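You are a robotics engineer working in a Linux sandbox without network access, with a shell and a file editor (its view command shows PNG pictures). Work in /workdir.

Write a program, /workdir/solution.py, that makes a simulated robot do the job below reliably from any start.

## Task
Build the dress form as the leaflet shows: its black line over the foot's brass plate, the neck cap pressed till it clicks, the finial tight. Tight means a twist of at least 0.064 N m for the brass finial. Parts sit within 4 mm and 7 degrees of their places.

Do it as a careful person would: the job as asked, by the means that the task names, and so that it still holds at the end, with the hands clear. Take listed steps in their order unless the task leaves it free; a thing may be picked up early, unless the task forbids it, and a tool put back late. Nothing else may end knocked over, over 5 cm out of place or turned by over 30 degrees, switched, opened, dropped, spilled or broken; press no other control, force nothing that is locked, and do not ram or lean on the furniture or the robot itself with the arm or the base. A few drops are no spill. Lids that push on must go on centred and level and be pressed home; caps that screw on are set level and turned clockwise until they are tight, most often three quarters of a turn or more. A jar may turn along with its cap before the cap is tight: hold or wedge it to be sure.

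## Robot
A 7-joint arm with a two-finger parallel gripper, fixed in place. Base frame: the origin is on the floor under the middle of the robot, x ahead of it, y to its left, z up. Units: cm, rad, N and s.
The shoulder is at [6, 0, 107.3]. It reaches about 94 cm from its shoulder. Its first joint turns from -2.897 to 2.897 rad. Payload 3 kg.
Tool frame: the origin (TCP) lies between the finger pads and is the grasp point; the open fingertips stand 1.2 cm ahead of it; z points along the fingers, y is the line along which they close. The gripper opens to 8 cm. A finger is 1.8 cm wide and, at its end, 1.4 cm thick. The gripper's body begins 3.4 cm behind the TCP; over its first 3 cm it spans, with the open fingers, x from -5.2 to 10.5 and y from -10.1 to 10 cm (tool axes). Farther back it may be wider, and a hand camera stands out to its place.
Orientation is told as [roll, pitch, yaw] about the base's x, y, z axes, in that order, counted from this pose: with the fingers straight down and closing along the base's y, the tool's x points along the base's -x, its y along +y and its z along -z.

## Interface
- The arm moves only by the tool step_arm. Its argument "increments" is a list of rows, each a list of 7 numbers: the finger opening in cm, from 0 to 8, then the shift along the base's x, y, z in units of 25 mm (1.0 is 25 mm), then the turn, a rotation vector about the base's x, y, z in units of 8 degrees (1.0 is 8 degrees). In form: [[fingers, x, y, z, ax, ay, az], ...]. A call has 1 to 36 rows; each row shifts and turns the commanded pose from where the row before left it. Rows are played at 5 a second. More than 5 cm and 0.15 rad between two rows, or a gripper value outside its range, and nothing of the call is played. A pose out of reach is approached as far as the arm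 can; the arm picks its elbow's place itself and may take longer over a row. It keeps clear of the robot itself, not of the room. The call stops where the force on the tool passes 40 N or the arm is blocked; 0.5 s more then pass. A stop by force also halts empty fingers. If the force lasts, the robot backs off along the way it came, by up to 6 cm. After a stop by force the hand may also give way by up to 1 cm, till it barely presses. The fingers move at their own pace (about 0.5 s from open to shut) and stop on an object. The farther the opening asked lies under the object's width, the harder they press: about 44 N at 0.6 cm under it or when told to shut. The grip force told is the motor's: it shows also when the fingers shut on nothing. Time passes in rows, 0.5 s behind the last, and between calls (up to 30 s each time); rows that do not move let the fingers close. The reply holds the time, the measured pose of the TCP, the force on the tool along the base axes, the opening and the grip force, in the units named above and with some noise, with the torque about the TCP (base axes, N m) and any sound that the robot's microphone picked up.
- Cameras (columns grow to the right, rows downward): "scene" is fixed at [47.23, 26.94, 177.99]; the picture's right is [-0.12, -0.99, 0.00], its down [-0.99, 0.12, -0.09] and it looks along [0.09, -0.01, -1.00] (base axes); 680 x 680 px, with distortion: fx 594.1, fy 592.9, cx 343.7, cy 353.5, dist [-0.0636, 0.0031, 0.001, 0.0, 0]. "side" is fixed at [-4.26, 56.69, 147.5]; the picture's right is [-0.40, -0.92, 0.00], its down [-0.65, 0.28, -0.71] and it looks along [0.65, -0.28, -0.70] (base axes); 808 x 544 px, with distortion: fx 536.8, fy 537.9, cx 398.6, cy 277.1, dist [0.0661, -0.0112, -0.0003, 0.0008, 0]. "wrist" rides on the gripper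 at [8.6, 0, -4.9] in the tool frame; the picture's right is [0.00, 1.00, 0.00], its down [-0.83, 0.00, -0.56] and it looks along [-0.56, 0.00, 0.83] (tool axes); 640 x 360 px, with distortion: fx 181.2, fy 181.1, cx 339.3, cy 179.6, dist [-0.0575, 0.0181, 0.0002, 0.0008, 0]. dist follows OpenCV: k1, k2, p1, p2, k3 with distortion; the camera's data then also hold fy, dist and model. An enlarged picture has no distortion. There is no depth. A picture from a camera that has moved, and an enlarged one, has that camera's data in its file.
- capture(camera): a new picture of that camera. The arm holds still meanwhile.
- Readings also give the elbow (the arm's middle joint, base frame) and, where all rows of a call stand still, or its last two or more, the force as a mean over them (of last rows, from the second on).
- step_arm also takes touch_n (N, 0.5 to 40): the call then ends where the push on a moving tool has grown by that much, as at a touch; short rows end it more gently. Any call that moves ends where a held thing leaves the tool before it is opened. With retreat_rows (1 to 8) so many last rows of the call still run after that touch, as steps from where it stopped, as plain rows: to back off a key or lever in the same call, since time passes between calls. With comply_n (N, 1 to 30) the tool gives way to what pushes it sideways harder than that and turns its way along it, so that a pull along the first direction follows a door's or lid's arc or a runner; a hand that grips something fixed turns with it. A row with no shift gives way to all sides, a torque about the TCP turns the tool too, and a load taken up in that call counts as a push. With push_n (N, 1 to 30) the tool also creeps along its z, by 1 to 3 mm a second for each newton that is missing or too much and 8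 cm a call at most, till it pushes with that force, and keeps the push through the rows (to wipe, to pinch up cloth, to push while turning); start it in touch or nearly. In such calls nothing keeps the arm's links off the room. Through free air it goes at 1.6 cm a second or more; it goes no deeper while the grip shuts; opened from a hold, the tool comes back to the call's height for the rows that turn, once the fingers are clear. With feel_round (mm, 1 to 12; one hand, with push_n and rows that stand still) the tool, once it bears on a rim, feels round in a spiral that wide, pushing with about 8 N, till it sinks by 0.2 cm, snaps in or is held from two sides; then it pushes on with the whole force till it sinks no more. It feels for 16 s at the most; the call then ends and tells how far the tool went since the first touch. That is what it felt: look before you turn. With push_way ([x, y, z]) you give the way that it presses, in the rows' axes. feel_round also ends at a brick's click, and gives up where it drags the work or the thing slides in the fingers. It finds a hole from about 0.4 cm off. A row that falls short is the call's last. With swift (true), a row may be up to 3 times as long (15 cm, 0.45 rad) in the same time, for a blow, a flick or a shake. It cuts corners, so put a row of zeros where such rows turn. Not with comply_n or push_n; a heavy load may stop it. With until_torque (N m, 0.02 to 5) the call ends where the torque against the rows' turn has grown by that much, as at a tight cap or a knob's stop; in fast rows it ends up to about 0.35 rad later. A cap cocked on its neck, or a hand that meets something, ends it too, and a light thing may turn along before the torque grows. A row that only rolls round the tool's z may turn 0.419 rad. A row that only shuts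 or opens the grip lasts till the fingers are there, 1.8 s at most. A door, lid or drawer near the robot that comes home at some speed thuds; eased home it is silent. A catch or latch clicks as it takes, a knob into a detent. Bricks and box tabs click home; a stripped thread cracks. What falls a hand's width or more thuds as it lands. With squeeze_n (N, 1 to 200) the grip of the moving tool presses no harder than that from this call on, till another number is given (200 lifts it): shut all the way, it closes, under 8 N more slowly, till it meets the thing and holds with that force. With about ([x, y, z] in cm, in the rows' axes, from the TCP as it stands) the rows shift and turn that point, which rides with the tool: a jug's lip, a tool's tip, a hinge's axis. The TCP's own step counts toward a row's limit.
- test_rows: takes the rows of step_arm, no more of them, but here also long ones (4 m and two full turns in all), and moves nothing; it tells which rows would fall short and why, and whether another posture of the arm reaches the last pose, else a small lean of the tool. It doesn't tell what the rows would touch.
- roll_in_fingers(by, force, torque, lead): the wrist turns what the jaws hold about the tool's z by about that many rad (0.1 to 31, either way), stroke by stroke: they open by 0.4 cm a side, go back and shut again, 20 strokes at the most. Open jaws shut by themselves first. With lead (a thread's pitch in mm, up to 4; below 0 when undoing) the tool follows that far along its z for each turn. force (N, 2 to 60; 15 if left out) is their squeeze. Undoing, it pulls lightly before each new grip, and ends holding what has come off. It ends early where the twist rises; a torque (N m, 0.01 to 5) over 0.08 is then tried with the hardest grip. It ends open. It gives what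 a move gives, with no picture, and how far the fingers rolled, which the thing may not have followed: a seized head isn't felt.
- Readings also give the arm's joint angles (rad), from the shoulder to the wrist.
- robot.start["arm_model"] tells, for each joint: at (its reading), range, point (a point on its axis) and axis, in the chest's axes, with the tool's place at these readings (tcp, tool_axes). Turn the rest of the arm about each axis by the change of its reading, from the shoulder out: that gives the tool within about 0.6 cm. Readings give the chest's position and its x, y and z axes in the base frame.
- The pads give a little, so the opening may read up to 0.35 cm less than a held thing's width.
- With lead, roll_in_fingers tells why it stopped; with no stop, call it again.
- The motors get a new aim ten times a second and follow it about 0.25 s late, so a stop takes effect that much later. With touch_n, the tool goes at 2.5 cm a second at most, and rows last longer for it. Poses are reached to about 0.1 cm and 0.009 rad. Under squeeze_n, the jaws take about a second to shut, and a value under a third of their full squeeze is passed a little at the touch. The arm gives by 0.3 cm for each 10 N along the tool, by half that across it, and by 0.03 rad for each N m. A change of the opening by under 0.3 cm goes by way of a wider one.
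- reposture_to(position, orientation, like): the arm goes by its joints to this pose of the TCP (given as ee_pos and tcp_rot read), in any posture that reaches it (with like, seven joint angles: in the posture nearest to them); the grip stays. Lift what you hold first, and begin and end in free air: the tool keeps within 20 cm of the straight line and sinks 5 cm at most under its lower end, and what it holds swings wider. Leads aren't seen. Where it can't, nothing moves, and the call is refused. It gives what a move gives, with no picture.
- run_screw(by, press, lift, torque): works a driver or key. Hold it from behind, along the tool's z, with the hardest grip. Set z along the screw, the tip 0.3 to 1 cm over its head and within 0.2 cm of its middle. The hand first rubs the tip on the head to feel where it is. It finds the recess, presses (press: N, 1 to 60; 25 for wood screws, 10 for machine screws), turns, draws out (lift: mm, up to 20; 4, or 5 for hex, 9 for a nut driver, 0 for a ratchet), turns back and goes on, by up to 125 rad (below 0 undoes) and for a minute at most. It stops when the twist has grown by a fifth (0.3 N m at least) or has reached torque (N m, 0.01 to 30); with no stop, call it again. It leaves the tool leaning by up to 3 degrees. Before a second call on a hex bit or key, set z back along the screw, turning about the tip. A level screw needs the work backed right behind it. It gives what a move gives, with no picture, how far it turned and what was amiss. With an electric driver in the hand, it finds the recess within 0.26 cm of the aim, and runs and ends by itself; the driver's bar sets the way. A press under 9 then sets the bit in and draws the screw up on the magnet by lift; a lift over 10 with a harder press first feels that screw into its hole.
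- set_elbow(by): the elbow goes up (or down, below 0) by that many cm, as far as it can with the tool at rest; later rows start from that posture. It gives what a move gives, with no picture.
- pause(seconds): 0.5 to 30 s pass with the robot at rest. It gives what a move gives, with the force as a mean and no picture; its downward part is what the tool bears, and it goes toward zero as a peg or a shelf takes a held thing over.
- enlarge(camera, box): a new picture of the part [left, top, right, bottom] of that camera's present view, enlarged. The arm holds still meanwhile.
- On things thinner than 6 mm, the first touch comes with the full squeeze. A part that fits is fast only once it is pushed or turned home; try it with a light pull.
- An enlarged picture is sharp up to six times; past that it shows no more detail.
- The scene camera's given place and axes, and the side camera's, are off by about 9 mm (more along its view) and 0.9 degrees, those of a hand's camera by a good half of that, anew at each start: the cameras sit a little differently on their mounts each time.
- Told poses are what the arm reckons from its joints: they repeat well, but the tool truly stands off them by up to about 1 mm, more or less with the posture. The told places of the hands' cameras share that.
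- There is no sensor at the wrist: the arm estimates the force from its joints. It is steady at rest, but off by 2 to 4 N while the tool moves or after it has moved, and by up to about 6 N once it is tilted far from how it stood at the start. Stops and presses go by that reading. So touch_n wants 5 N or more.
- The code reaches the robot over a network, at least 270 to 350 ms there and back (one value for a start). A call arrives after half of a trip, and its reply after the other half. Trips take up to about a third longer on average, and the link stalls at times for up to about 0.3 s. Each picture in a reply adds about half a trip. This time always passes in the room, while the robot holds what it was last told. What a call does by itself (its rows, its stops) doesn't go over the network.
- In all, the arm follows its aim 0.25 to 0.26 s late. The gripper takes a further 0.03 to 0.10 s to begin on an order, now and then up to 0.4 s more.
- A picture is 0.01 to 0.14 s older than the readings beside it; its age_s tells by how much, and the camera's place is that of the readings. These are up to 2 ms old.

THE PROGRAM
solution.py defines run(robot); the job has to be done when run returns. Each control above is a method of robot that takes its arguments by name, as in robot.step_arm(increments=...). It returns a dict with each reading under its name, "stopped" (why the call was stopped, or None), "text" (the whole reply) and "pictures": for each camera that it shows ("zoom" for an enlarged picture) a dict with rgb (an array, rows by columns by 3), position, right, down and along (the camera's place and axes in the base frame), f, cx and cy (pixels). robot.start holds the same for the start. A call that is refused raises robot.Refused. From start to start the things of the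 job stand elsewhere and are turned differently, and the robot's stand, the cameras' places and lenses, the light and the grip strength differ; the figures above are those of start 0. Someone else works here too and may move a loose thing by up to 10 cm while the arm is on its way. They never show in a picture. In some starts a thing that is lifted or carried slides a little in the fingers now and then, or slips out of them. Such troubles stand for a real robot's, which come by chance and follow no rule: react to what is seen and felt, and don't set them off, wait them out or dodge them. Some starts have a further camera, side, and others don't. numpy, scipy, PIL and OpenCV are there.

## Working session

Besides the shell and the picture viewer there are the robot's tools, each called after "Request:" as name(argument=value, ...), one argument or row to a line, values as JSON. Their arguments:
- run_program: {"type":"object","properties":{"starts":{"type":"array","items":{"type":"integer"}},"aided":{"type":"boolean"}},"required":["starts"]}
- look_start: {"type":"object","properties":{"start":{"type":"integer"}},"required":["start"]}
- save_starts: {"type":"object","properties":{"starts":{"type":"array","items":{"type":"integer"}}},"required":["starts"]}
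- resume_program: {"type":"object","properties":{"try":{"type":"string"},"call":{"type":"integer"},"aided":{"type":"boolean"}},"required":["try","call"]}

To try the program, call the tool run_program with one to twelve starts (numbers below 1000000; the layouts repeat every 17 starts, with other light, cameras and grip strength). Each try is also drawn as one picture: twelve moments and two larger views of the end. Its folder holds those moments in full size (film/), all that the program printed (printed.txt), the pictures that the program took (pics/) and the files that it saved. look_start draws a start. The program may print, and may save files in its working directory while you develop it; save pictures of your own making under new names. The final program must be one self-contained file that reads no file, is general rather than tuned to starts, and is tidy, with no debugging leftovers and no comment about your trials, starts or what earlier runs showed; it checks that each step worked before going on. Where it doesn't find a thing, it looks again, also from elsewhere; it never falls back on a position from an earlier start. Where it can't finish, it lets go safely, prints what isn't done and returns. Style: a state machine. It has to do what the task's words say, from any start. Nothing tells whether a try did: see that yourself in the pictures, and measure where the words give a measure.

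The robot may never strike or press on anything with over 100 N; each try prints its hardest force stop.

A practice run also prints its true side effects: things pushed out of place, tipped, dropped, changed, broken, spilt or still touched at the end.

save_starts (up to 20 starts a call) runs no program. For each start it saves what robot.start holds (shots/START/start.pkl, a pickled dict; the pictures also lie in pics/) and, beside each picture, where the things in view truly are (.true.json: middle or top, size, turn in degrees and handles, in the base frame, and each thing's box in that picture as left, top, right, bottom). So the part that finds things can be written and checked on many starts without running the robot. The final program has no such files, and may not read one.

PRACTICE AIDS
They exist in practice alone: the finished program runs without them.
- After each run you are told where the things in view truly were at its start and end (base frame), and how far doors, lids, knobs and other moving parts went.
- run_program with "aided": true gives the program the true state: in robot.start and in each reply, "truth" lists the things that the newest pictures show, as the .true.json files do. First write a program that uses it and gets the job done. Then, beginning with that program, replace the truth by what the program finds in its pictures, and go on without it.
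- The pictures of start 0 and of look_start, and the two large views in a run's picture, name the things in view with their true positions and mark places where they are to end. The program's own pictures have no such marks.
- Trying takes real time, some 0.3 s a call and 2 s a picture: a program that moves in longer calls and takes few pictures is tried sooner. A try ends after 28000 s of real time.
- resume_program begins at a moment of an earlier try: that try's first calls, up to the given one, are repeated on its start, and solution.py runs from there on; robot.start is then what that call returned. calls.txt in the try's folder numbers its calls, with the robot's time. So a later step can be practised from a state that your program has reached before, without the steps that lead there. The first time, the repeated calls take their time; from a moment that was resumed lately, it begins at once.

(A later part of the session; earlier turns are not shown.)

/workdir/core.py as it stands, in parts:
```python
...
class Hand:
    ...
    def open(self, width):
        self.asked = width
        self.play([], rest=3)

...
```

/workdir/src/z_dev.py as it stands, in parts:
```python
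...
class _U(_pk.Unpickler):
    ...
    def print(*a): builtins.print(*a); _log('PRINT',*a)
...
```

Request:
run_program(
  starts=[400,401,402,403,404,405,406,407,408,409,410,411],
)

```text
start 400: the program ran to its end; ended at 973 s after 433 calls; force stops 0; side effects: none; picture: runs/031_start400/film.png
truly, at the start (base frame, cm): dress form foot middle [50.8, 26.7, 75.2], turned 55.0 degrees; pin cushion middle [53.0, 50.9, 75.7], turned -59.0 degrees; turned post middle [43.2, 45.3, 79.6], turned -47.0 degrees; oval plate middle [33.9, 51.1, 76.2], turned 121.0 degrees; hip section middle [87.2, 12.3, 78.2], turned 99.0 degrees; waist section middle [29.2, 64.7, 77.9], turned 105.0 degrees; bust section middle [65.6, 21.6, 77.9], turned -46.0 degrees; shoulder section middle [18.8, 50.2, 78.1], turned -80.0 degrees; neck cap middle [64.5, -2.0, 75.7], turned -160.0 degrees; brass finial middle [76.4, -3.2, 76.2], turned -31.0 degrees; dress form parts board middle [72.5, 11.1, 74.4], turned -37.0 degrees
truly, at the end (base frame, cm): dress form foot middle [50.8, 26.7, 75.2], turned 55.0 degrees; pin cushion middle [50.9, 26.6, 77.3], turned -109.0 degrees; turned post middle [50.8, 26.7, 79.5], turned -125.0 degrees; oval plate middle [50.8, 26.6, 84.0], turned 55.0 degrees; hip section middle [50.6, 26.8, 86.9], turned 55.0 degrees; waist section middle [50.7, 26.7, 91.6], turned 53.0 degrees; bust section middle [51.1, 26.4, 96.0], turned 55.0 degrees; shoulder section middle [50.9, 26.6, 100.4], turned 56.0 degrees; neck cap middle [50.8, 26.7, 104.0], turned -170.0 degrees; brass finial middle [50.8, 26.7, 105.7], turned -140.0 degrees
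The dress form is built.
real 1397 s, clock 972, calls 433

start 401: the program ran to its end; ended at 1027 s after 454 calls; force stops 0; side effects: none; picture: runs/031_start401/film.png
truly, at the start (base frame, cm): dress form foot middle [50.5, 40.8, 75.2], turned -72.0 degrees; pin cushion middle [16.4, 64.5, 75.6], turned 102.0 degrees; turned post middle [33.0, 48.6, 79.6], turned -45.0 degrees; oval plate middle [39.4, 69.3, 75.4], turned 146.0 degrees; hip section middle [79.3, 17.6, 78.2], turned -51.0 degrees; waist section middle [25.1, 40.9, 78.1], turned -96.0 degrees; bust section middle [43.3, 23.8, 77.1], turned -136.0 degrees; shoulder section middle [25.4, 72.0, 78.1], turned 69.0 degrees; neck cap middle [60.8, 0.4, 75.9], turned -91.0 degrees; brass finial middle [63.2, 28.5, 76.2], turned -6.0 degrees; dress form parts board middle [65.5, 15.2, 74.4], turned -46.0 degrees
truly, at the end (base frame, cm): dress form foot middle [50.5, 40.8, 75.2], turned -72.0 degrees; pin cushion middle [50.4, 40.9, 77.3], turned -14.0 degrees; turned post middle [50.5, 40.8, 79.5], turned -72.0 degrees; oval plate middle [50.5, 40.8, 84.0], turned -73.0 degrees; hip section middle [50.7, 40.9, 86.9], turned -73.0 degrees; waist section middle [50.6, 40.8, 91.6], turned -75.0 degrees; bust section middle [50.1, 40.7, 96.0], turned -73.0 degrees; shoulder section middle [50.4, 40.7, 100.4], turned -72.0 degrees; neck cap middle [50.5, 40.8, 104.2], turned 150.0 degrees; brass finial middle [50.5, 40.8, 105.8], turned 70.0 degrees
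The dress form is built.
real 1500 s, clock 1026, calls 454

start 402: the program ran to its end; ended at 990 s after 440 calls; force stops 0; side effects: none; picture: runs/031_start402/film.png
truly, at the start (base frame, cm): dress form foot middle [57.7, 28.1, 75.2], turned 155.0 degrees; pin cushion middle [44.5, 59.0, 75.7], turned -44.0 degrees; turned post middle [47.2, 41.5, 79.6], turned -45.0 degrees; oval plate middle [27.8, 47.6, 76.2], turned 158.0 degrees; hip section middle [74.8, 19.8, 78.2], turned 99.0 degrees; waist section middle [34.6, 62.2, 77.9], turned -110.0 degrees; bust section middle [45.9, 18.5, 77.1], turned 132.0 degrees; shoulder section middle [51.3, 49.4, 78.1], turned -21.0 degrees; neck cap middle [73.3, 8.6, 75.9], turned 23.0 degrees; brass finial middle [56.3, 8.7, 75.4], turned 31.0 degrees; dress form parts board middle [78.9, 11.2, 74.4], turned -45.0 degrees
truly, at the end (base frame, cm): dress form foot middle [57.7, 28.1, 75.2], turned 155.0 degrees; pin cushion middle [57.7, 28.1, 77.3], turned -173.0 degrees; turned post middle [57.7, 28.1, 79.5], turned -24.0 degrees; oval plate middle [57.7, 28.1, 84.0], turned -24.0 degrees; hip section middle [57.6, 27.9, 86.9], turned 154.0 degrees; waist section middle [57.6, 28.0, 91.6], turned 154.0 degrees; bust section middle [57.8, 28.4, 96.0], turned 156.0 degrees; shoulder section middle [57.7, 28.1, 100.4], turned 155.0 degrees; neck cap middle [57.6, 28.0, 104.2], turned 26.0 degrees; brass finial middle [57.6, 28.0, 105.8], turned 51.0 degrees
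oval plate, grasp: it is no longer where it was measured
oval plate, inspect: it is not where it was thought to be
The dress form is built.
real 1376 s, clock 990, calls 440

start 403: the program ran to its end; ended at 1042 s after 452 calls; force stops 0; side effects: none; picture: runs/031_start403/film.png
truly, at the start (base frame, cm): dress form foot middle [58.3, 29.3, 75.2], turned -85.0 degrees; pin cushion middle [53.5, 3.8, 75.3], turned -158.0 degrees; turned post middle [43.6, 38.0, 79.6], turned -45.0 degrees; oval plate middle [24.1, 32.6, 75.9], turned 160.0 degrees; hip section middle [82.6, -1.6, 78.2], turned -18.0 degrees; waist section middle [32.0, 38.4, 78.1], turned -50.0 degrees; bust section middle [74.7, 20.3, 77.9], turned 147.0 degrees; shoulder section middle [50.7, 59.8, 77.3], turned -162.0 degrees; neck cap middle [42.2, 19.1, 75.1], turned -64.0 degrees; brass finial middle [50.4, 12.9, 75.4], turned -122.0 degrees; dress form parts board middle [38.0, 43.6, 75.2], turned -45.0 degrees
truly, at the end (base frame, cm): dress form foot middle [58.3, 29.3, 75.2], turned -85.0 degrees; pin cushion middle [58.4, 29.3, 77.3], turned -156.0 degrees; turned post middle [58.3, 29.3, 79.5], turned 93.0 degrees; oval plate middle [58.3, 29.3, 84.0], turned 93.0 degrees; hip section middle [58.5, 29.3, 86.9], turned -89.0 degrees; waist section middle [58.3, 29.3, 91.6], turned -88.0 degrees; bust section middle [57.9, 29.2, 96.0], turned -87.0 degrees; shoulder section middle [58.2, 29.3, 100.4], turned -85.0 degrees; neck cap middle [58.3, 29.3, 104.2], turned 136.0 degrees; brass finial middle [58.3, 29.3, 105.8], turned -133.0 degrees
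waist section, seat: it did not go onto its seat
finial, grasp: it is no longer where it was measured
finial, inspect: it is not where it was thought to be
finial, grasp: no clear way
The dress form is built.
real 1471 s, clock 1042, calls 452

start 404: the program ran to its end; ended at 1096 s after 499 calls; force stops 0; side effects: none; picture: runs/031_start404/film.png
truly, at the start (base frame, cm): dress form foot middle [39.8, 22.4, 75.2], turned 173.0 degrees; pin cushion middle [22.9, 28.9, 75.4], turned -153.0 degrees; turned post middle [33.0, 41.5, 79.6], turned -45.0 degrees; oval plate middle [10.4, 51.4, 76.2], turned 53.0 degrees; hip section middle [63.0, 23.4, 78.2], turned 49.0 degrees; waist section middle [31.0, 51.1, 78.1], turned 169.0 degrees; bust section middle [47.4, 36.0, 77.1], turned 123.0 degrees; shoulder section middle [38.3, 63.8, 77.3], turned -151.0 degrees; neck cap middle [75.9, 11.1, 75.9], turned 84.0 degrees; brass finial middle [89.0, 12.3, 75.4], turned 160.0 degrees; dress form parts board middle [27.4, 47.2, 75.2], turned -45.0 degrees; dress form leaflet middle [63.5, 49.0, 87.3], turned -43.0 degrees; dress form parts board middle [64.3, 8.9, 74.4], turned -39.0 degrees
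truly, at the end (base frame, cm): dress form foot middle [39.8, 22.4, 75.2], turned 173.0 degrees; pin cushion middle [39.8, 22.4, 77.3], turned -160.0 degrees; turned post middle [39.8, 22.3, 79.5], turned 175.0 degrees; oval plate middle [39.8, 22.3, 84.0], turned 175.0 degrees; hip section middle [39.7, 22.1, 86.9], turned 174.0 degrees; waist section middle [39.7, 22.2, 91.6], turned 174.0 degrees; bust section middle [39.8, 22.6, 96.0], turned 175.0 degrees; shoulder section middle [39.8, 22.4, 100.4], turned 174.0 degrees; neck cap middle [39.8, 22.3, 104.2], turned 77.0 degrees; brass finial middle [39.8, 22.3, 105.8], turned -42.0 degrees
The dress form is built.
real 1363 s, clock 1096, calls 499

start 405: the program ran to its end; ended at 1223 s after 540 calls; force stops 0; side effects: none; picture: runs/031_start405/film.png
truly, at the start (base frame, cm): dress form foot middle [59.6, 41.0, 75.2], turned -112.0 degrees; pin cushion middle [34.0, 45.9, 75.7], turned -154.0 degrees; turned post middle [43.8, 52.0, 79.6], turned -39.0 degrees; oval plate middle [48.5, 33.2, 75.4], turned -34.0 degrees; hip section middle [64.2, 9.2, 78.1], turned -143.0 degrees; waist section middle [37.8, 75.1, 78.1], turned -30.0 degrees; bust section middle [69.5, 30.3, 77.9], turned 137.0 degrees; shoulder section middle [44.8, 64.4, 78.1], turned -144.0 degrees; neck cap middle [77.5, 10.4, 75.9], turned -77.0 degrees; brass finial middle [49.8, 22.5, 75.4], turned 31.0 degrees; dress form parts board middle [37.6, 57.1, 75.2], turned -39.0 degrees
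truly, at the end (base frame, cm): dress form foot middle [59.6, 41.0, 75.2], turned -112.0 degrees; pin cushion middle [59.6, 41.0, 77.3], turned 133.0 degrees; turned post middle [59.6, 41.0, 79.5], turned 69.0 degrees; oval plate middle [59.6, 41.0, 84.0], turned -113.0 degrees; hip section middle [59.8, 40.9, 86.9], turned -115.0 degrees; waist section middle [59.6, 41.0, 91.6], turned -115.0 degrees; bust section middle [59.2, 41.2, 96.0], turned -114.0 degrees; shoulder section middle [59.4, 41.1, 100.4], turned -112.0 degrees; neck cap middle [59.6, 41.1, 104.2], turned -85.0 degrees; brass finial middle [59.6, 41.1, 105.8], turned 140.0 degrees
pin cushion, carry: the arm was stopped: stopped in row 15: the held thing left the tool; the commanded pose is now the measured one
pin cushion, carry: it has left the fingers
hip section, carry: it has left the fingers
shoulder section, carry: the arm was stopped: stopped in row 13: the held thing left the tool; the commanded pose is now the measured one
The dress form is built.
real 1528 s, clock 1223, calls 540

start 406: the program ran to its end; ended at 962 s after 420 calls; force stops 0; side effects: none; picture: runs/031_start406/film.png
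truly, at the start (base frame, cm): dress form foot middle [45.2, 36.4, 75.2], turned -127.0 degrees; pin cushion middle [37.9, 25.6, 74.9], turned 42.0 degrees; turned post middle [36.9, 51.9, 79.6], turned -47.0 degrees; oval plate middle [16.7, 62.2, 76.2], turned 46.0 degrees; hip section middle [63.0, 2.9, 78.0], turned -114.0 degrees; waist section middle [25.5, 43.9, 78.1], turned -121.0 degrees; bust section middle [70.9, 31.5, 77.9], turned 170.0 degrees; shoulder section middle [30.9, 63.7, 78.1], turned -12.0 degrees; neck cap middle [57.1, 42.0, 75.1], turned 40.0 degrees; brass finial middle [43.0, 21.2, 75.4], turned 177.0 degrees; dress form parts board middle [68.5, 20.6, 74.4], turned -44.0 degrees
truly, at the end (base frame, cm): dress form foot middle [45.2, 36.4, 75.2], turned -127.0 degrees; pin cushion middle [45.3, 36.4, 77.3], turned 124.0 degrees; turned post middle [45.2, 36.4, 79.5], turned -128.0 degrees; oval plate middle [45.2, 36.4, 84.0], turned 53.0 degrees; hip section middle [45.4, 36.2, 86.9], turned -128.0 degrees; waist section middle [45.2, 36.3, 91.6], turned -128.0 degrees; bust section middle [44.9, 36.5, 96.0], turned -127.0 degrees; shoulder section middle [45.1, 36.4, 100.4], turned -127.0 degrees; neck cap middle [45.2, 36.3, 104.2], turned -41.0 degrees; brass finial middle [45.2, 36.3, 105.8], turned 5.0 degrees
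The dress form is built.
real 1274 s, clock 961, calls 420

start 407: the program ran to its end; ended at 1205 s after 549 calls; force stops 0; side effects: none; picture: runs/031_start407/film.png
truly, at the start (base frame, cm): dress form foot middle [58.4, 26.2, 75.2], turned 73.0 degrees; pin cushion middle [33.1, 39.3, 75.7], turned -164.0 degrees; turned post middle [47.2, 41.5, 79.6], turned -45.0 degrees; oval plate middle [54.7, 40.5, 76.2], turned 53.0 degrees; hip section middle [84.6, 7.9, 78.2], turned -132.0 degrees; waist section middle [33.6, 54.2, 78.1], turned -77.0 degrees; bust section middle [50.5, 14.5, 77.1], turned -63.0 degrees; shoulder section middle [50.0, 61.1, 77.9], turned 13.0 degrees; neck cap middle [75.4, -4.9, 75.9], turned -59.0 degrees; brass finial middle [59.1, -1.3, 75.1], turned -48.0 degrees; dress form parts board middle [41.5, 47.2, 75.2], turned -45.0 degrees; dress form leaflet middle [79.9, 47.4, 87.3], turned -48.0 degrees
truly, at the end (base frame, cm): dress form foot middle [58.4, 26.2, 75.2], turned 73.0 degrees; pin cushion middle [58.5, 26.1, 77.3], turned 60.0 degrees; turned post middle [58.4, 26.1, 79.5], turned 70.0 degrees; oval plate middle [58.4, 26.1, 84.0], turned 71.0 degrees; hip section middle [58.2, 26.2, 86.9], turned 69.0 degrees; waist section middle [58.4, 26.1, 91.6], turned 70.0 degrees; bust section middle [58.8, 26.0, 96.0], turned 73.0 degrees; shoulder section middle [58.5, 26.1, 100.4], turned 73.0 degrees; neck cap middle [58.4, 26.1, 104.2], turned -77.0 degrees; brass finial middle [58.4, 26.1, 105.8], turned -169.0 degrees
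hip section, carry: the arm was stopped: stopped in row 16: the held thing left the tool; the commanded pose is now the measured one
neck cap, grasp: it is no longer where it was measured
neck cap, inspect: it is not where it was thought to be
finial, carry: the arm was stopped: stopped in row 7: the held thing left the tool; the commanded pose is now the measured one
The dress form is built.
real 1566 s, clock 1205, calls 549

start 408: the program ran to its end; ended at 1313 s after 695 calls; force stops 0; side effects: none; picture: runs/031_start408/film.png
truly, at the start (base frame, cm): dress form foot middle [60.0, 36.6, 75.2], turned 71.0 degrees; pin cushion middle [53.7, 52.5, 75.7], turned -72.0 degrees; turned post middle [47.0, 48.9, 79.6], turned -45.0 degrees; oval plate middle [39.0, 61.2, 76.2], turned -147.0 degrees; hip section middle [82.1, 8.5, 78.2], turned -114.0 degrees; waist section middle [27.3, 41.8, 77.3], turned 155.0 degrees; bust section middle [71.5, 25.2, 77.9], turned 110.0 degrees; shoulder section middle [51.1, 68.6, 77.8], turned -102.0 degrees; neck cap middle [58.0, 10.2, 75.1], turned 83.0 degrees; brass finial middle [90.9, 21.5, 76.2], turned -8.0 degrees; dress form parts board middle [41.4, 54.6, 75.2], turned -45.0 degrees
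truly, at the end (base frame, cm): dress form foot middle [60.0, 36.6, 75.2], turned 71.0 degrees; pin cushion middle [59.9, 36.7, 77.3], turned -103.0 degrees; turned post middle [60.0, 36.7, 79.5], turned 72.0 degrees; oval plate middle [60.0, 36.7, 84.0], turned -108.0 degrees; hip section middle [59.8, 36.8, 86.9], turned 72.0 degrees; waist section middle [59.9, 36.7, 91.6], turned 72.0 degrees; bust section middle [60.3, 36.6, 96.0], turned 72.0 degrees; shoulder section middle [60.1, 36.7, 100.4], turned 72.0 degrees; neck cap middle [60.0, 36.7, 104.2], turned 153.0 degrees; brass finial middle [116.5, 7.4, 75.2], turned 164.0 degrees
neck cap, grasp: it is no longer where it was measured
neck cap, inspect: it is not where it was thought to be
neck cap, carry: the arm was stopped: stopped in row 16: the held thing left the tool; the commanded pose is now the measured one
finial, carry: the arm was stopped: stopped in row 22: the held thing left the tool; the commanded pose is now the measured one
finial, inspect: it is not where it was thought to be
finial, inspect: it is not where it was thought to be
finial, inspect: it is not where it was thought to be
finial, inspect: it is not where it was thought to be
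finial, inspect: it is not where it was thought to be
finial, inspect: it is not where it was thought to be
finial, inspect: it is not where it was thought to be
Not done: the finial, the black line over the brass plate
real 1710 s, clock 1313, calls 695

start 409: the program ran to its end; ended at 1133 s after 517 calls; force stops 0; side effects: none; picture: runs/031_start409/film.png
truly, at the start (base frame, cm): dress form foot middle [60.1, 48.0, 75.2], turned -105.0 degrees; pin cushion middle [48.6, 36.5, 74.9], turned -23.0 degrees; turned post middle [43.6, 59.2, 79.6], turned -45.0 degrees; oval plate middle [18.9, 66.8, 76.2], turned 10.0 degrees; hip section middle [87.5, 26.1, 78.2], turned 5.0 degrees; waist section middle [49.0, 64.1, 78.1], turned -134.0 degrees; bust section middle [78.5, 16.2, 77.9], turned 130.0 degrees; shoulder section middle [34.9, 77.0, 78.1], turned -67.0 degrees; neck cap middle [59.2, 16.5, 75.1], turned -81.0 degrees; brass finial middle [76.4, 37.5, 76.2], turned 161.0 degrees
truly, at the end (base frame, cm): dress form foot middle [60.1, 48.0, 75.2], turned -105.0 degrees; pin cushion middle [60.0, 48.1, 77.3], turned 20.0 degrees; turned post middle [60.0, 48.0, 79.5], turned 75.0 degrees; oval plate middle [60.1, 48.0, 84.0], turned 76.0 degrees; hip section middle [60.2, 47.9, 86.9], turned -106.0 degrees; waist section middle [60.1, 47.9, 91.6], turned -107.0 degrees; bust section middle [59.7, 48.0, 96.0], turned -105.0 degrees; shoulder section middle [60.0, 48.0, 100.4], turned -106.0 degrees; neck cap middle [60.0, 47.9, 104.2], turned 28.0 degrees; brass finial middle [60.0, 47.9, 105.8], turned -24.0 degrees
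hip section, carry: the arm was stopped: stopped in row 10: the held thing left the tool; the commanded pose is now the measured one
finial, grasp: it is no longer where it was measured
finial, inspect: it is not where it was thought to be
The dress form is built.
real 1437 s, clock 1132, calls 517

start 410: the program ran to its end; ended at 1080 s after 470 calls; force stops 0; side effects: none; picture: runs/031_start410/film.png
truly, at the start (base frame, cm): dress form foot middle [49.6, 27.8, 75.2], turned 24.0 degrees; pin cushion middle [39.9, 19.6, 74.9], turned -115.0 degrees; turned post middle [36.2, 38.0, 79.6], turned -41.0 degrees; oval plate middle [25.2, 57.0, 76.2], turned -79.0 degrees; hip section middle [85.4, 2.9, 78.1], turned 175.0 degrees; waist section middle [27.7, 24.8, 78.0], turned 5.0 degrees; bust section middle [72.8, -4.6, 77.9], turned 152.0 degrees; shoulder section middle [42.1, 47.5, 78.1], turned -54.0 degrees; neck cap middle [55.8, 16.4, 75.9], turned -118.0 degrees; brass finial middle [66.1, 22.0, 76.2], turned -19.0 degrees
truly, at the end (base frame, cm): dress form foot middle [49.6, 27.8, 75.2], turned 24.0 degrees; pin cushion middle [49.7, 27.8, 77.3], turned 94.0 degrees; turned post middle [49.6, 27.8, 79.5], turned 25.0 degrees; oval plate middle [49.6, 27.8, 84.0], turned -156.0 degrees; hip section middle [49.6, 28.0, 86.9], turned 22.0 degrees; waist section middle [49.6, 27.8, 91.6], turned 24.0 degrees; bust section middle [49.8, 27.4, 96.0], turned 25.0 degrees; shoulder section middle [49.7, 27.8, 100.4], turned 24.0 degrees; neck cap middle [49.6, 27.9, 104.2], turned 10.0 degrees; brass finial middle [49.6, 27.9, 105.8], turned -15.0 degrees
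The dress form is built.
real 1422 s, clock 1080, calls 470

start 411: the program ran to its end; ended at 1061 s after 471 calls; force stops 0; side effects: none; picture: runs/031_start411/film.png
truly, at the start (base frame, cm): dress form foot middle [52.2, 20.2, 75.2], turned -42.0 degrees; pin cushion middle [47.7, 39.9, 75.7], turned -115.0 degrees; turned post middle [40.1, 34.4, 79.6], turned -45.0 degrees; oval plate middle [15.7, 42.7, 76.2], turned -56.0 degrees; hip section middle [83.2, -0.1, 78.2], turned 37.0 degrees; waist section middle [29.3, 40.1, 78.1], turned 2.0 degrees; bust section middle [72.0, 8.5, 77.9], turned 40.0 degrees; shoulder section middle [33.3, 59.0, 78.1], turned -94.0 degrees; neck cap middle [56.9, 10.7, 75.6], turned -108.0 degrees; brass finial middle [58.2, -10.7, 75.4], turned 176.0 degrees; dress form parts board middle [71.2, 3.3, 74.4], turned -45.0 degrees
truly, at the end (base frame, cm): dress form foot middle [52.2, 20.2, 75.2], turned -42.0 degrees; pin cushion middle [52.3, 20.3, 77.3], turned -172.0 degrees; turned post middle [52.2, 20.2, 79.5], turned -40.0 degrees; oval plate middle [52.3, 20.2, 84.0], turned 139.0 degrees; hip section middle [52.4, 20.3, 86.9], turned -39.0 degrees; waist section middle [52.3, 20.2, 91.6], turned -41.0 degrees; bust section middle [52.0, 19.9, 96.0], turned -40.0 degrees; shoulder section middle [52.2, 20.2, 100.4], turned -40.0 degrees; neck cap middle [52.2, 20.3, 104.0], turned -38.0 degrees; brass finial middle [52.2, 20.3, 105.7], turned -2.0 degrees
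finial, carry: the arm was stopped: stopped in row 1: the held thing left the tool; the commanded pose is now the measured one
The dress form is built.
real 1460 s, clock 1061, calls 471
```

```bash
cd /workdir && python - <<'E'
import glob,re,numpy as np
for f in sorted(glob.glob('runs/0[23]*/log.txt')):
    L=open(f).read().split('\n'); part=''
    for i,l in enumerate(L):
        if l.startswith('== '): part=' '.join(l.split()[6:8])
        if l.strip().startswith('#') and ('left the tool' in l or 'FORCED DROP' in l) and (part.startswith('neck') or part.startswith('finial')):
            p=re.search(r'\[(.*?)\]',l.split('}')[1]).group(1)
            nxt=[x.strip() for x in L[i:i+200] if 'located '+part.split()[0] in x and '[' in x or x.startswith('== ') and 'GRASP' in x][:1]
            print(f[5:-8],part[:6],'forced' if 'FORCED' in l else 'natural',p,'->',nxt[0][:70] if nxt else None)
E
```

```text
021_start156 finial natural 58.13, -1.74, 94.05 -> located finial [63.12 -5.78 74.55] tilt 28 err [-1.33 -2.45 -0.32] yaw
021_start156 finial natural 58.86, -2.33, 91.49 -> located finial [64.78 -6.53 75.65] tilt 102 err [-1.03 -2.72 -0.6 ] ya
021_start166 finial natural 38.21, 15.79, 128.07 -> located finial [11.54 28.77 74.55] tilt 28 err [-47.44  44.77  74.48] 
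025_start176 neck c natural 61.7, 10.11, 84.7 -> located neck cap [62.5  12.95 76.16] tilt 138 err [ 0.35  0.31 -0.48] 
025_start180 neck c natural 64.96, 8.69, 84.74 -> located neck cap [67.49 18.16 76.19] tilt 141 err [ 0.95  0.5  -0.49] 
026_start172 neck c natural 56.63, 20.65, 103.93 -> located neck cap [54.76 22.22 76.21] tilt 139 err [1.65 0.48 0.35] yaw
026_start176 finial natural 66.9, 29.39, 84.7 -> located finial [82.77 28.88 75.35] tilt 88 err [ 0.55 -0.22  0.22] yaw
026_start180 neck c natural 30.83, 46.33, 100.99 -> None
026_start196 neck c natural 18.17, 44.46, 110.3 -> None
027_start172 neck c natural 31.97, 55.17, 88.52 -> located neck cap [29.79 49.63 74.46] tilt 1 err [ 1.53  0.73 -0.29] ya
029_start312 neck c natural 76.51, 21.2, 98.25 -> located neck cap [84.43 26.71 76.1 ] tilt 140
029_start320 neck c natural 72.31, 28.96, 98.36 -> located neck cap [75.72 23.3  74.39] tilt 0
031_start407 finial natural 59.39, 4.52, 91.17 -> located finial [65.52 -3.06 75.27] tilt 86
031_start408 neck c natural 66.3, 29.45, 104.23 -> located neck cap [68.14 20.84 74.48] tilt 0
031_start408 finial natural 78.55, 27.22, 98.92 -> located finial [33.39  0.25 74.43] tilt 15
031_start411 finial natural 66.4, 0.27, 84.73 -> located finial [75.59  5.05 74.42] tilt 3
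```

View /workdir/runs/031_start408/film.png

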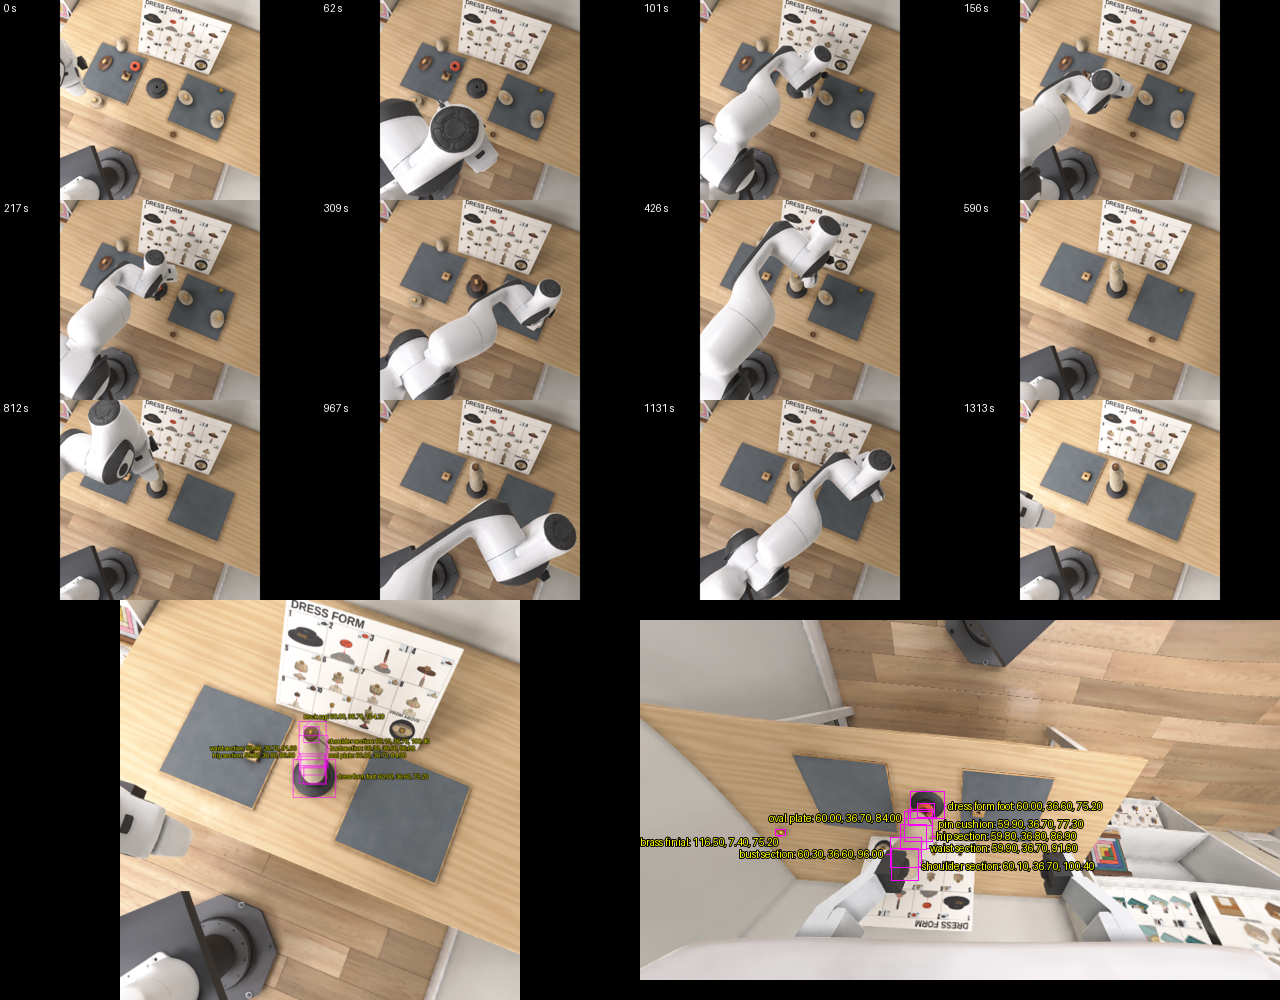

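```bash
cd /workdir && grep -n -B12 -A12 "did not go onto" runs/031_start403/log.txt | cut -c1-190; grep -n -B14 -A22 "no clear way" runs/031_start403/log.txt | cut -c1-190
```

```text
114-     #189 step_arm {'touch_n': 6} [31.94, 38.3, 80.75] F [-0.1, 0.2, 1.1] open 3.76 
115-   creep from [ 0.04 -0.    3.  ] to [ 0.01 -0.03  0.03] turn [-0.13  0.17 -0.49]
116-     #190 step_arm {'squeeze_n': 40} [31.93, 38.3, 80.77] F [0.7, 1.1, 2.3] open 1.53 
117-== #191 t=389 real 592 CARRY waist section  j3 -0.02 dq 0.02 
118-   in_hand 0.82 shift [0.03 0.   0.02] turn [ 0.2   0.3  -0.31] 
119-== #194 t=395 real 601 SEAT waist section  j3 -0.02 dq 0.02 
120-   in_hand 0.76 shift [-0.    0.01  0.  ] turn [-0.01 -0.27 -0.04] 
121-   fit seat hip section [0.73] moved [ 0.    0.05 -0.07] 0.0 
122-     #202 step_arm {'touch_n': 6} [58.3, 29.5, 94.8] F [1.3, -1.0, -0.1] open 1.51 stopped in row 18: the force on the tool changed by as much as was asked; the commanded pose now lies o
123-   creep from [0.03 0.03 2.79] to [-0.01  0.14  1.08] turn [-0.02 -0.08  0.04]
124-     #203 step_arm {'push_n': 10} [58.35, 29.5, 94.77] F [0.7, -0.6, 10.6] open 1.51 
125-     #204 step_arm {'push_n': 10, 'feel_round': 4} [58.49, 29.59, 94.79] F [-0.2, -1.1, 6.9] open 1.51 the tool went since the first touch: [0.12, 0.07, 0.0]
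126:PRINT waist section, seat: it did not go onto its seat
127-== #204 t=426 real 664 RECOVER waist section  j3 -0.01 dq 0.01 
128-== #205 t=428 real 667 CARRY waist section  j3 -0.01 dq 0.01 
129-   in_hand 0.71 shift [0.02 0.02 0.55] turn [-0.28  0.08  0.21] 
130-== #207 t=431 real 673 SEAT waist section  j3 0.02 dq 0.02 
131-   in_hand 0.78 shift [-0.02 -0.    0.01] turn [-0.08  0.22 -0.07] 
132-   fit seat hip section [0.76] moved [ 0.06  0.02 -0.06] 0.2 
133-     #215 step_arm {'touch_n': 6} [58.44, 29.23, 94.79] F [1.8, -0.4, 0.4] open 1.51 stopped in row 23: the force on the tool changed by as much as was asked; the commanded pose now lies
134-   creep from [0.08 0.12 2.78] to [ 0.13 -0.11  0.51] turn [ 0.23  0.18 -0.04]
135-== #217 t=448 real 694 INSPECT waist section  j3 0.01 dq 0.01 
136-   recognise waist section 0.71 [0.71] moved [0.04 0.08 0.  ]  cpu 0.3
137-   rightway 1.71 
138-   recognise waist section 0.68 [0.66 0.7 ] moved [-0.02  0.01 -0.  ]  cpu 0.4
224-== #334 t=678 real 956 CHOOSE finial  j3 -0.16 dq 0.17 
225-== #334 t=678 real 956 INSPECT finial  j3 -0.16 dq 0.17 
226-   recognise finial 0.03 [0.03] moved [-0.81  0.54 -0.03]  cpu 1.6
227-   recognise finial 0.34 [0.64 0.04] moved [2.67 4.01 2.22]  cpu 2.3
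228-PRINT finial, inspect: it is not where it was thought to be
229-== #338 t=685 real 967 RECOVER finial  j3 -0.08 dq 0.10 
230-== #340 t=691 real 970 CHOOSE finial  j3 -0.12 dq 0.12 
231-== #340 t=691 real 970 SEEK finial  j3 -0.12 dq 0.12 
232-   located finial [54.63 21.59 74.37] tilt 3 
233-== #353 t=701 real 994 INSPECT finial  j3 -0.03 dq 0.04 
234-   recognise finial 0.90 [0.9] moved [-0.12  0.02 -0.31]  cpu 0.1
235-   recognise finial 0.88 [0.87 0.89] moved [ 0.06 -0.   -0.06]  cpu 0.2
236-== #367 t=734 real 1018 PLAN finial  j3 0.02 dq 0.01 
237-== #367 t=734 real 1019 GRASP finial  j3 0.02 dq 0.01 grip pitch -24 cost 1.7
238:PRINT finial, grasp: no clear way
239-== #367 t=734 real 1023 RECOVER finial  j3 0.02 dq 0.01 
240-== #369 t=743 real 1029 CHOOSE finial  j3 -0.00 dq 0.01 
241-== #369 t=743 real 1029 INSPECT finial  j3 -0.00 dq 0.01 
242-   recognise finial 0.91 [0.91] moved [-0.   -0.09  0.1 ]  cpu 0.2
243-   recognise finial 0.88 [0.9  0.87] moved [-0.02  0.09 -0.1 ]  cpu 0.2
244-== #376 t=753 real 1039 PLAN finial  j3 -0.01 dq 0.01 
245-== #376 t=753 real 1041 GRASP finial  j3 -0.01 dq 0.01 grip pitch -12 cost 1.0
246-   fit grasp finial [0.88] moved [-0.02 -0.02  0.01] 0.0 
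247-     #384 step_arm {'touch_n': 6} [54.76, 19.65, 75.92] F [0.9, -1.0, 0.0] open 4.46 
248-   creep from [-0.29 -0.5   2.96] to [-0.04 -0.05  0.06] turn [-0.15  0.1   0.05]
249-     #385 step_arm {'squeeze_n': 40} [54.75, 19.65, 75.91] F [0.4, -0.3, -0.1] open 2.18 
250-== #386 t=772 real 1059 CARRY finial  j3 0.11 dq 0.11 
251-   in_hand 0.86 shift [0.01 0.03 0.03] turn [-0.02 -0.71  0.03] 
252-== #388 t=778 real 1070 SEAT finial  j3 0.16 dq 0.16 
253-   in_hand 0.87 shift [-0.02  0.01  0.02] turn [ 0.06  0.22 -0.06] 
254-   fit seat neck cap [0.89] moved [ 0.03  0.03 -0.  ] -0.0 
255-     #396 step_arm {'touch_n': 6} [58.42, 29.42, 106.96] F [0.7, -0.9, 1.1] open 2.18 stopped in row 9: the force on the tool changed by as much as was asked; the commanded pose now lies
256-   creep from [ 0.04 -0.04  1.08] to [ 0.   -0.01  0.54] turn [ 0.    0.13 -0.3 ]
257-== #398 t=792 real 1090 INSPECT finial  j3 0.16 dq 0.16 
258-   recognise finial 0.91 [0.91] moved [ 0.02 -0.02 -0.02]  cpu 0.2
259-   recognise finial 0.90 [0.88 0.91] moved [ 0.03  0.   -0.01]  cpu 0.3
260-== #402 t=798 real 1097 SCREW finial  j3 0.09 dq 0.08 
```

```bash
cd /workdir && for s in 400 401 402 403 404 405 406 407 408 409 410 411; do echo "-- $s"; awk '/^== /{st=$6" "$7} (st=="PRESS neck"||st=="SEAT neck"||st=="SCREW finial") && /^     #/ {print st, $0}' runs/031_start$s/log.txt | sed 's/the force on the tool.*//; s/  */ /g' | cut -c1-170; done | head -90
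```

```text
-- 400
SEAT neck #302 step_arm {'touch_n': 6} [50.8, 26.72, 104.57] F [0.7, 0.0, 0.4] open 2.76 stopped in row 12: 
PRESS neck #315 step_arm {'touch_n': 6} [50.95, 26.75, 105.65] F [-1.5, -0.6, 0.5] open 1.09 stopped in row 10: 
PRESS neck #316 step_arm {'push_n': 24} [51.0, 26.8, 105.5] F [-2.3, -0.7, 23.9] open 1.09 heard: snap
SCREW finial #366 roll_in_fingers {'by': 8, 'force': 15, 'torque': 0.1, 'lead': 1.0} [50.73, 26.7, 106.5] F [-0.6, -1.0, -0.9] open 3.51 fingers rolled: 7.994 | strokes: 
SCREW finial #368 roll_in_fingers {'by': 8, 'force': 15, 'torque': 0.1, 'lead': 1.0} [50.88, 26.6, 106.33] F [-0.2, -1.4, -0.5] open 3.51 fingers rolled: 7.994 | strokes:
SCREW finial #370 roll_in_fingers {'by': 8, 'force': 15, 'torque': 0.1, 'lead': 1.0} [50.96, 26.75, 106.27] F [-0.5, -0.9, -1.1] open 3.51 fingers rolled: 7.994 | strokes
SCREW finial #372 roll_in_fingers {'by': 8, 'force': 15, 'torque': 0.1, 'lead': 1.0} [50.87, 26.71, 106.15] F [-1.0, 0.1, -0.4] open 3.51 fingers rolled: 7.994 | strokes:
SCREW finial #374 roll_in_fingers {'by': 8, 'force': 15, 'torque': 0.1, 'lead': 1.0} [50.91, 26.79, 106.01] F [-0.4, -0.7, -0.8] open 3.51 fingers rolled: 6.161 | strokes
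-- 401
SEAT neck #322 step_arm {'touch_n': 6} [50.28, 41.03, 104.48] F [0.6, 1.3, 2.4] open 2.75 stopped in row 12: 
PRESS neck #335 step_arm {'touch_n': 6} [50.3, 40.96, 105.69] F [0.6, 0.5, 1.5] open 1.15 heard: snap | stopped in row 9: 
PRESS neck #336 step_arm {'push_n': 24} [50.33, 41.07, 105.68] F [0.7, 1.0, 23.0] open 1.15 
SCREW finial #380 roll_in_fingers {'by': 8, 'force': 15, 'torque': 0.1, 'lead': 1.0} [50.18, 41.09, 106.7] F [1.8, 0.7, 0.9] open 3.5 fingers rolled: 7.994 | strokes: 4
SCREW finial #382 roll_in_fingers {'by': 8, 'force': 15, 'torque': 0.1, 'lead': 1.0} [50.4, 41.02, 106.53] F [0.8, 0.6, -0.1] open 3.52 fingers rolled: 7.994 | strokes: 4
SCREW finial #384 roll_in_fingers {'by': 8, 'force': 15, 'torque': 0.1, 'lead': 1.0} [50.21, 40.97, 106.49] F [0.0, 0.8, 0.4] open 3.52 fingers rolled: 7.994 | strokes: 4
SCREW finial #386 roll_in_fingers {'by': 8, 'force': 15, 'torque': 0.1, 'lead': 1.0} [50.37, 40.93, 106.32] F [0.1, 1.3, -0.8] open 3.52 fingers rolled: 7.994 | strokes: 
SCREW finial #388 roll_in_fingers {'by': 8, 'force': 15, 'torque': 0.1, 'lead': 1.0} [50.19, 41.03, 106.29] F [0.7, 0.0, -0.4] open 3.55 fingers rolled: 6.161 | strokes: 
-- 402
SEAT neck #339 step_arm {'touch_n': 6} [57.87, 28.16, 104.28] F [0.2, -1.1, 2.1] open 2.77 stopped in row 12: 
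PRESS neck #351 step_arm {'touch_n': 6} [57.86, 28.15, 105.63] F [0.1, 0.0, 1.3] open 1.06 heard: snap | stopped in row 9: 
PRESS neck #352 step_arm {'push_n': 24} [57.93, 28.17, 105.59] F [-1.2, -1.2, 22.8] open 1.06 
SCREW finial #397 roll_in_fingers {'by': 8, 'force': 15, 'torque': 0.1, 'lead': 1.0} [57.71, 28.1, 106.71] F [1.1, -0.3, 0.4] open 3.53 fingers rolled: 7.994 | strokes: 4
SCREW finial #399 roll_in_fingers {'by': 8, 'force': 15, 'torque': 0.1, 'lead': 1.0} [57.72, 28.21, 106.65] F [0.0, 0.6, -0.2] open 3.53 fingers rolled: 7.994 | strokes: 
SCREW finial #401 roll_in_fingers {'by': 8, 'force': 15, 'torque': 0.1, 'lead': 1.0} [57.73, 28.05, 106.52] F [1.3, -0.4, -0.8] open 3.53 fingers rolled: 7.994 | strokes:
SCREW finial #403 roll_in_fingers {'by': 8, 'force': 15, 'torque': 0.1, 'lead': 1.0} [57.88, 28.12, 106.42] F [0.6, 0.5, 0.2] open 3.53 fingers rolled: 7.994 | strokes: 4
SCREW finial #405 roll_in_fingers {'by': 8, 'force': 15, 'torque': 0.1, 'lead': 1.0} [57.85, 28.2, 106.4] F [1.4, -0.1, -1.0] open 3.53 fingers rolled: 6.161 | strokes: 5
-- 403
SEAT neck #305 step_arm {'touch_n': 6} [58.38, 29.4, 104.29] F [0.6, -1.2, 1.7] open 2.76 stopped in row 11: 
PRESS neck #318 step_arm {'touch_n': 6} [58.49, 29.42, 105.68] F [0.4, -1.0, 0.9] open 1.11 heard: snap | stopped in row 9: 
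PRESS neck #319 step_arm {'push_n': 24} [58.57, 29.5, 105.62] F [-0.7, 0.7, 23.9] open 1.11 
SCREW finial #408 roll_in_fingers {'by': 8, 'force': 15, 'torque': 0.1, 'lead': 1.0} [58.38, 29.49, 106.63] F [1.0, -1.0, 1.0] open 3.5 fingers rolled: 7.994 | strokes: 4
SCREW finial #410 roll_in_fingers {'by': 8, 'force': 15, 'torque': 0.1, 'lead': 1.0} [58.44, 29.42, 106.61] F [0.4, -0.3, 0.9] open 3.53 fingers rolled: 7.994 | strokes: 
SCREW finial #412 roll_in_fingers {'by': 8, 'force': 15, 'torque': 0.1, 'lead': 1.0} [58.42, 29.43, 106.5] F [-0.3, 0.5, -0.1] open 3.54 fingers rolled: 7.994 | strokes: 
SCREW finial #414 roll_in_fingers {'by': 8, 'force': 15, 'torque': 0.1, 'lead': 1.0} [58.32, 29.42, 106.41] F [1.1, 0.4, 1.8] open 3.53 fingers rolled: 7.994 | strokes: 4
SCREW finial #416 roll_in_fingers {'by': 8, 'force': 15, 'torque': 0.1, 'lead': 1.0} [58.38, 29.52, 106.4] F [0.1, 0.9, 0.6] open 3.53 fingers rolled: 6.161 | strokes: 5 
-- 404
SEAT neck #369 step_arm {'touch_n': 6} [39.89, 22.53, 104.31] F [0.9, -1.2, 1.6] open 2.79 stopped in row 12: 
PRESS neck #385 step_arm {'touch_n': 6} [39.8, 22.46, 105.65] F [-0.4, 0.1, 2.2] open 1.1 heard: snap | stopped in row 9: 
PRESS neck #386 step_arm {'push_n': 24} [39.91, 22.48, 105.63] F [-0.6, 0.2, 23.7] open 1.1 
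SCREW finial #443 roll_in_fingers {'by': 8, 'force': 15, 'torque': 0.1, 'lead': 1.0} [39.72, 22.46, 106.67] F [1.1, 0.7, -0.3] open 3.52 fingers rolled: 7.994 | strokes: 
SCREW finial #445 roll_in_fingers {'by': 8, 'force': 15, 'torque': 0.1, 'lead': 1.0} [39.84, 22.38, 106.57] F [0.5, 1.4, -0.8] open 3.52 fingers rolled: 7.994 | strokes: 
SCREW finial #447 roll_in_fingers {'by': 8, 'force': 15, 'torque': 0.1, 'lead': 1.0} [39.82, 22.57, 106.42] F [1.7, -0.2, 0.0] open 3.52 fingers rolled: 7.994 | strokes: 
SCREW finial #449 roll_in_fingers {'by': 8, 'force': 15, 'torque': 0.1, 'lead': 1.0} [39.92, 22.4, 106.18] F [1.1, 0.4, 0.4] open 3.52 fingers rolled: 7.994 | strokes: 4
SCREW finial #451 roll_in_fingers {'by': 8, 'force': 15, 'torque': 0.1, 'lead': 1.0} [39.85, 22.53, 106.06] F [1.9, 0.2, 1.2] open 3.52 fingers rolled: 6.283 | strokes: 5
-- 405
SEAT neck #435 step_arm {'touch_n': 6} [59.6, 40.94, 104.3] F [0.5, 0.5, 1.8] open 2.76 stopped in row 12: 
SEAT neck #436 step_arm {} [59.6, 40.93, 104.3] F [0.8, 0.7, 0.0] open 5.08 heard: snap
PRESS neck #448 step_arm {'touch_n': 6} [59.77, 41.09, 105.62] F [2.7, 1.2, 2.4] open 1.08 stopped in row 9: 
PRESS neck #449 step_arm {'push_n': 24} [59.83, 41.17, 105.58] F [1.5, 0.6, 24.6] open 1.08 
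SCREW finial #492 roll_in_fingers {'by': 8, 'force': 15, 'torque': 0.1, 'lead': 1.0} [59.85, 40.96, 106.72] F [1.1, 0.7, -0.2] open 3.53 fingers rolled: 7.994 | strokes: 
SCREW finial #494 roll_in_fingers {'by': 8, 'force': 15, 'torque': 0.1, 'lead': 1.0} [59.66, 40.95, 106.67] F [1.0, 0.0, -0.4] open 3.53 fingers rolled: 7.994 | strokes: 
SCREW finial #496 roll_in_fingers {'by': 8, 'force': 15, 'torque': 0.1, 'lead': 1.0} [59.68, 40.92, 106.63] F [0.4, -0.9, 0.6] open 3.53 fingers rolled: 7.994 | strokes: 
SCREW finial #498 roll_in_fingers {'by': 8, 'force': 15, 'torque': 0.1, 'lead': 1.0} [59.74, 40.84, 106.55] F [0.7, 0.7, 1.0] open 3.53 fingers rolled: 7.994 | strokes: 4
SCREW finial #500 roll_in_fingers {'by': 8, 'force': 15, 'torque': 0.1, 'lead': 1.0} [59.75, 40.87, 106.5] F [1.4, 1.3, 0.0] open 3.53 fingers rolled: 6.056 | strokes: 5 
-- 406
SEAT neck #317 step_arm {'touch_n': 6} [45.3, 36.43, 104.49] F [-0.8, -0.4, 1.4] open 2.77 stopped in row 12: 
SEAT neck #318 step_arm {} [45.3, 36.43, 104.48] F [-1.0, -0.7, -0.1] open 5.08 heard: snap
PRESS neck #330 step_arm {'touch_n': 6} [45.22, 36.49, 105.65] F [-1.1, -0.2, 0.3] open 1.08 stopped in row 10: 
PRESS neck #331 step_arm {'push_n': 24} [45.32, 36.52, 105.6] F [0.4, -1.7, 24.0] open 1.1 
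SCREW finial #375 roll_in_fingers {'by': 8, 'force': 15, 'torque': 0.1, 'lead': 1.0} [45.35, 36.4, 106.59] F [-0.1, -0.1, 0.2] open 3.51 fingers rolled: 7.994 | strokes: 
SCREW finial #377 roll_in_fingers {'by': 8, 'force': 15, 'torque': 0.1, 'lead': 1.0} [45.35, 36.56, 106.45] F [0.3, 0.3, 0.5] open 3.53 fingers rolled: 7.994 | strokes: 4
SCREW finial #379 roll_in_fingers {'by': 8, 'force': 15, 'torque': 0.1, 'lead': 1.0} [45.34, 36.27, 106.31] F [0.4, -1.0, 0.8] open 3.51 fingers rolled: 7.994 | strokes: 
SCREW finial #381 roll_in_fingers {'by': 8, 'force': 15, 'torque': 0.1, 'lead': 1.0} [45.26, 36.33, 106.2] F [0.4, -1.6, 0.4] open 3.51 fingers rolled: 7.994 | strokes: 4
SCREW finial #383 roll_in_fingers {'by': 8, 'force': 15, 'torque': 0.1, 'lead': 1.0} [45.3, 36.38, 106.08] F [0.0, -0.6, -0.9] open 3.51 fingers rolled: 6.161 | strokes: 
-- 407
SEAT neck #380 step_arm {'touch_n': 6} [58.68, 26.16, 104.47] F [-1.6, -0.8, 2.1] open 2.74 stopped in row 12: 
PRESS neck #392 step_arm {'touch_n': 6} [58.59, 26.27, 105.63] F [-0.8, 1.3, 0.9] open 1.07 heard: snap | stopped in row 9: 
PRESS neck #393 step_arm {'push_n': 24} [58.66, 26.31, 105.59] F [-1.5, -0.9, 23.3] open 1.07 
SCREW finial #503 roll_in_fingers {'by': 8, 'force': 15, 'torque': 0.1, 'lead': 1.0} [58.74, 26.1, 106.74] F [-0.4, 0.6, 1.3] open 3.53 fingers rolled: 7.994 | strokes: 4
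SCREW finial #505 roll_in_fingers {'by': 8, 'force': 15, 'torque': 0.1, 'lead': 1.0} [58.52, 26.13, 106.59] F [-0.3, 0.7, 0.2] open 3.54 fingers rolled: 7.994 | strokes: 
SCREW finial #507 roll_in_fingers {'by': 8, 'force': 15, 'torque': 0.1, 'lead': 1.0} [58.79, 26.21, 106.53] F [-0.3, 1.5, -1.3] open 3.53 fingers rolled: 7.994 | strokes:
SCREW finial #509 roll_in_fingers {'by': 8, 'force': 15, 'torque': 0.1, 'lead': 1.0} [58.72, 26.08, 106.46] F [0.2, 1.5, -0.5] open 3.53 fingers rolled: 7.994 | strokes: 
SCREW finial #511 roll_in_fingers {'by': 8, 'force': 15, 'torque': 0.1, 'lead': 1.0} [58.67, 26.04, 106.31] F [0.7, 0.5, 1.4] open 3.52 fingers rolled: 6.353 | strokes: 5
-- 408
SEAT neck #389 step_arm {'touch_n': 6} [59.89, 36.61, 104.52] F [-2.1, 0.5, -0.1] open 2.78 stopped in row 11: 
PRESS neck #401 step_arm {'touch_n': 6} [59.96, 36.63, 105.67] F [-2.1, 0.1, 1.1] open 1.11 heard: snap | stopped in row 9: 
PRESS neck #402 step_arm {'push_n': 24} [60.08, 36.73, 105.64] F [-2.7, -0.6, 23.4] open 1.11 
-- 409
SEAT neck #414 step_arm {'touch_n': 6} [59.91, 47.93, 104.51] F [2.1, 3.1, 0.3] open 2.74 stopped in row 12: 
SEAT neck #415 step_arm {} [59.9, 47.94, 104.52] F [1.8, 3.6, -0.8] open 5.04 heard: snap
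PRESS neck #426 step_arm {'touch_n': 6} [59.99, 48.04, 105.63] F [0.7, 2.2, -0.8] open 1.1 stopped in row 10: 
PRESS neck #427 step_arm {'push_n': 24} [59.97, 48.08, 105.58] F [0.2, 2.6, 23.6] open 1.1 
SCREW finial #473 roll_in_fingers {'by': 8, 'force': 15, 'torque': 0.1, 'lead': 1.0} [59.97, 47.94, 106.65] F [0.8, 2.3, -0.5] open 3.52 fingers rolled: 7.994 | strokes: 
SCREW finial #475 roll_in_fingers {'by': 8, 'force': 15, 'torque': 0.1, 'lead': 1.0} [59.82, 48.1, 106.6] F [2.4, 2.0, -0.3] open 3.54 fingers rolled: 7.994 | strokes: 4
SCREW finial #477 roll_in_fingers {'by': 8, 'force': 15, 'torque': 0.1, 'lead': 1.0} [60.05, 47.88, 106.59] F [2.3, 3.0, -2.9] open 3.52 fingers rolled: 7.994 | strokes: 
SCREW finial #479 roll_in_fingers {'by': 8, 'force': 15, 'torque': 0.1, 'lead': 1.0} [59.9, 47.92, 106.57] F [1.6, 1.6, -4.0] open 3.54 fingers rolled: 7.994 | strokes: 4
SCREW finial #481 roll_in_fingers {'by': 8, 'force': 15, 'torque': 0.1, 'lead': 1.0} [59.93, 48.01, 106.54] F [3.5, 3.1, 0.0] open 3.52 fingers rolled: 6.074 | strokes: 5
-- 410
SEAT neck #324 step_arm {'touch_n': 6} [49.65, 27.87, 104.7] F [-1.5, 2.1, 0.7] open 2.75 stopped in row 12: 
```

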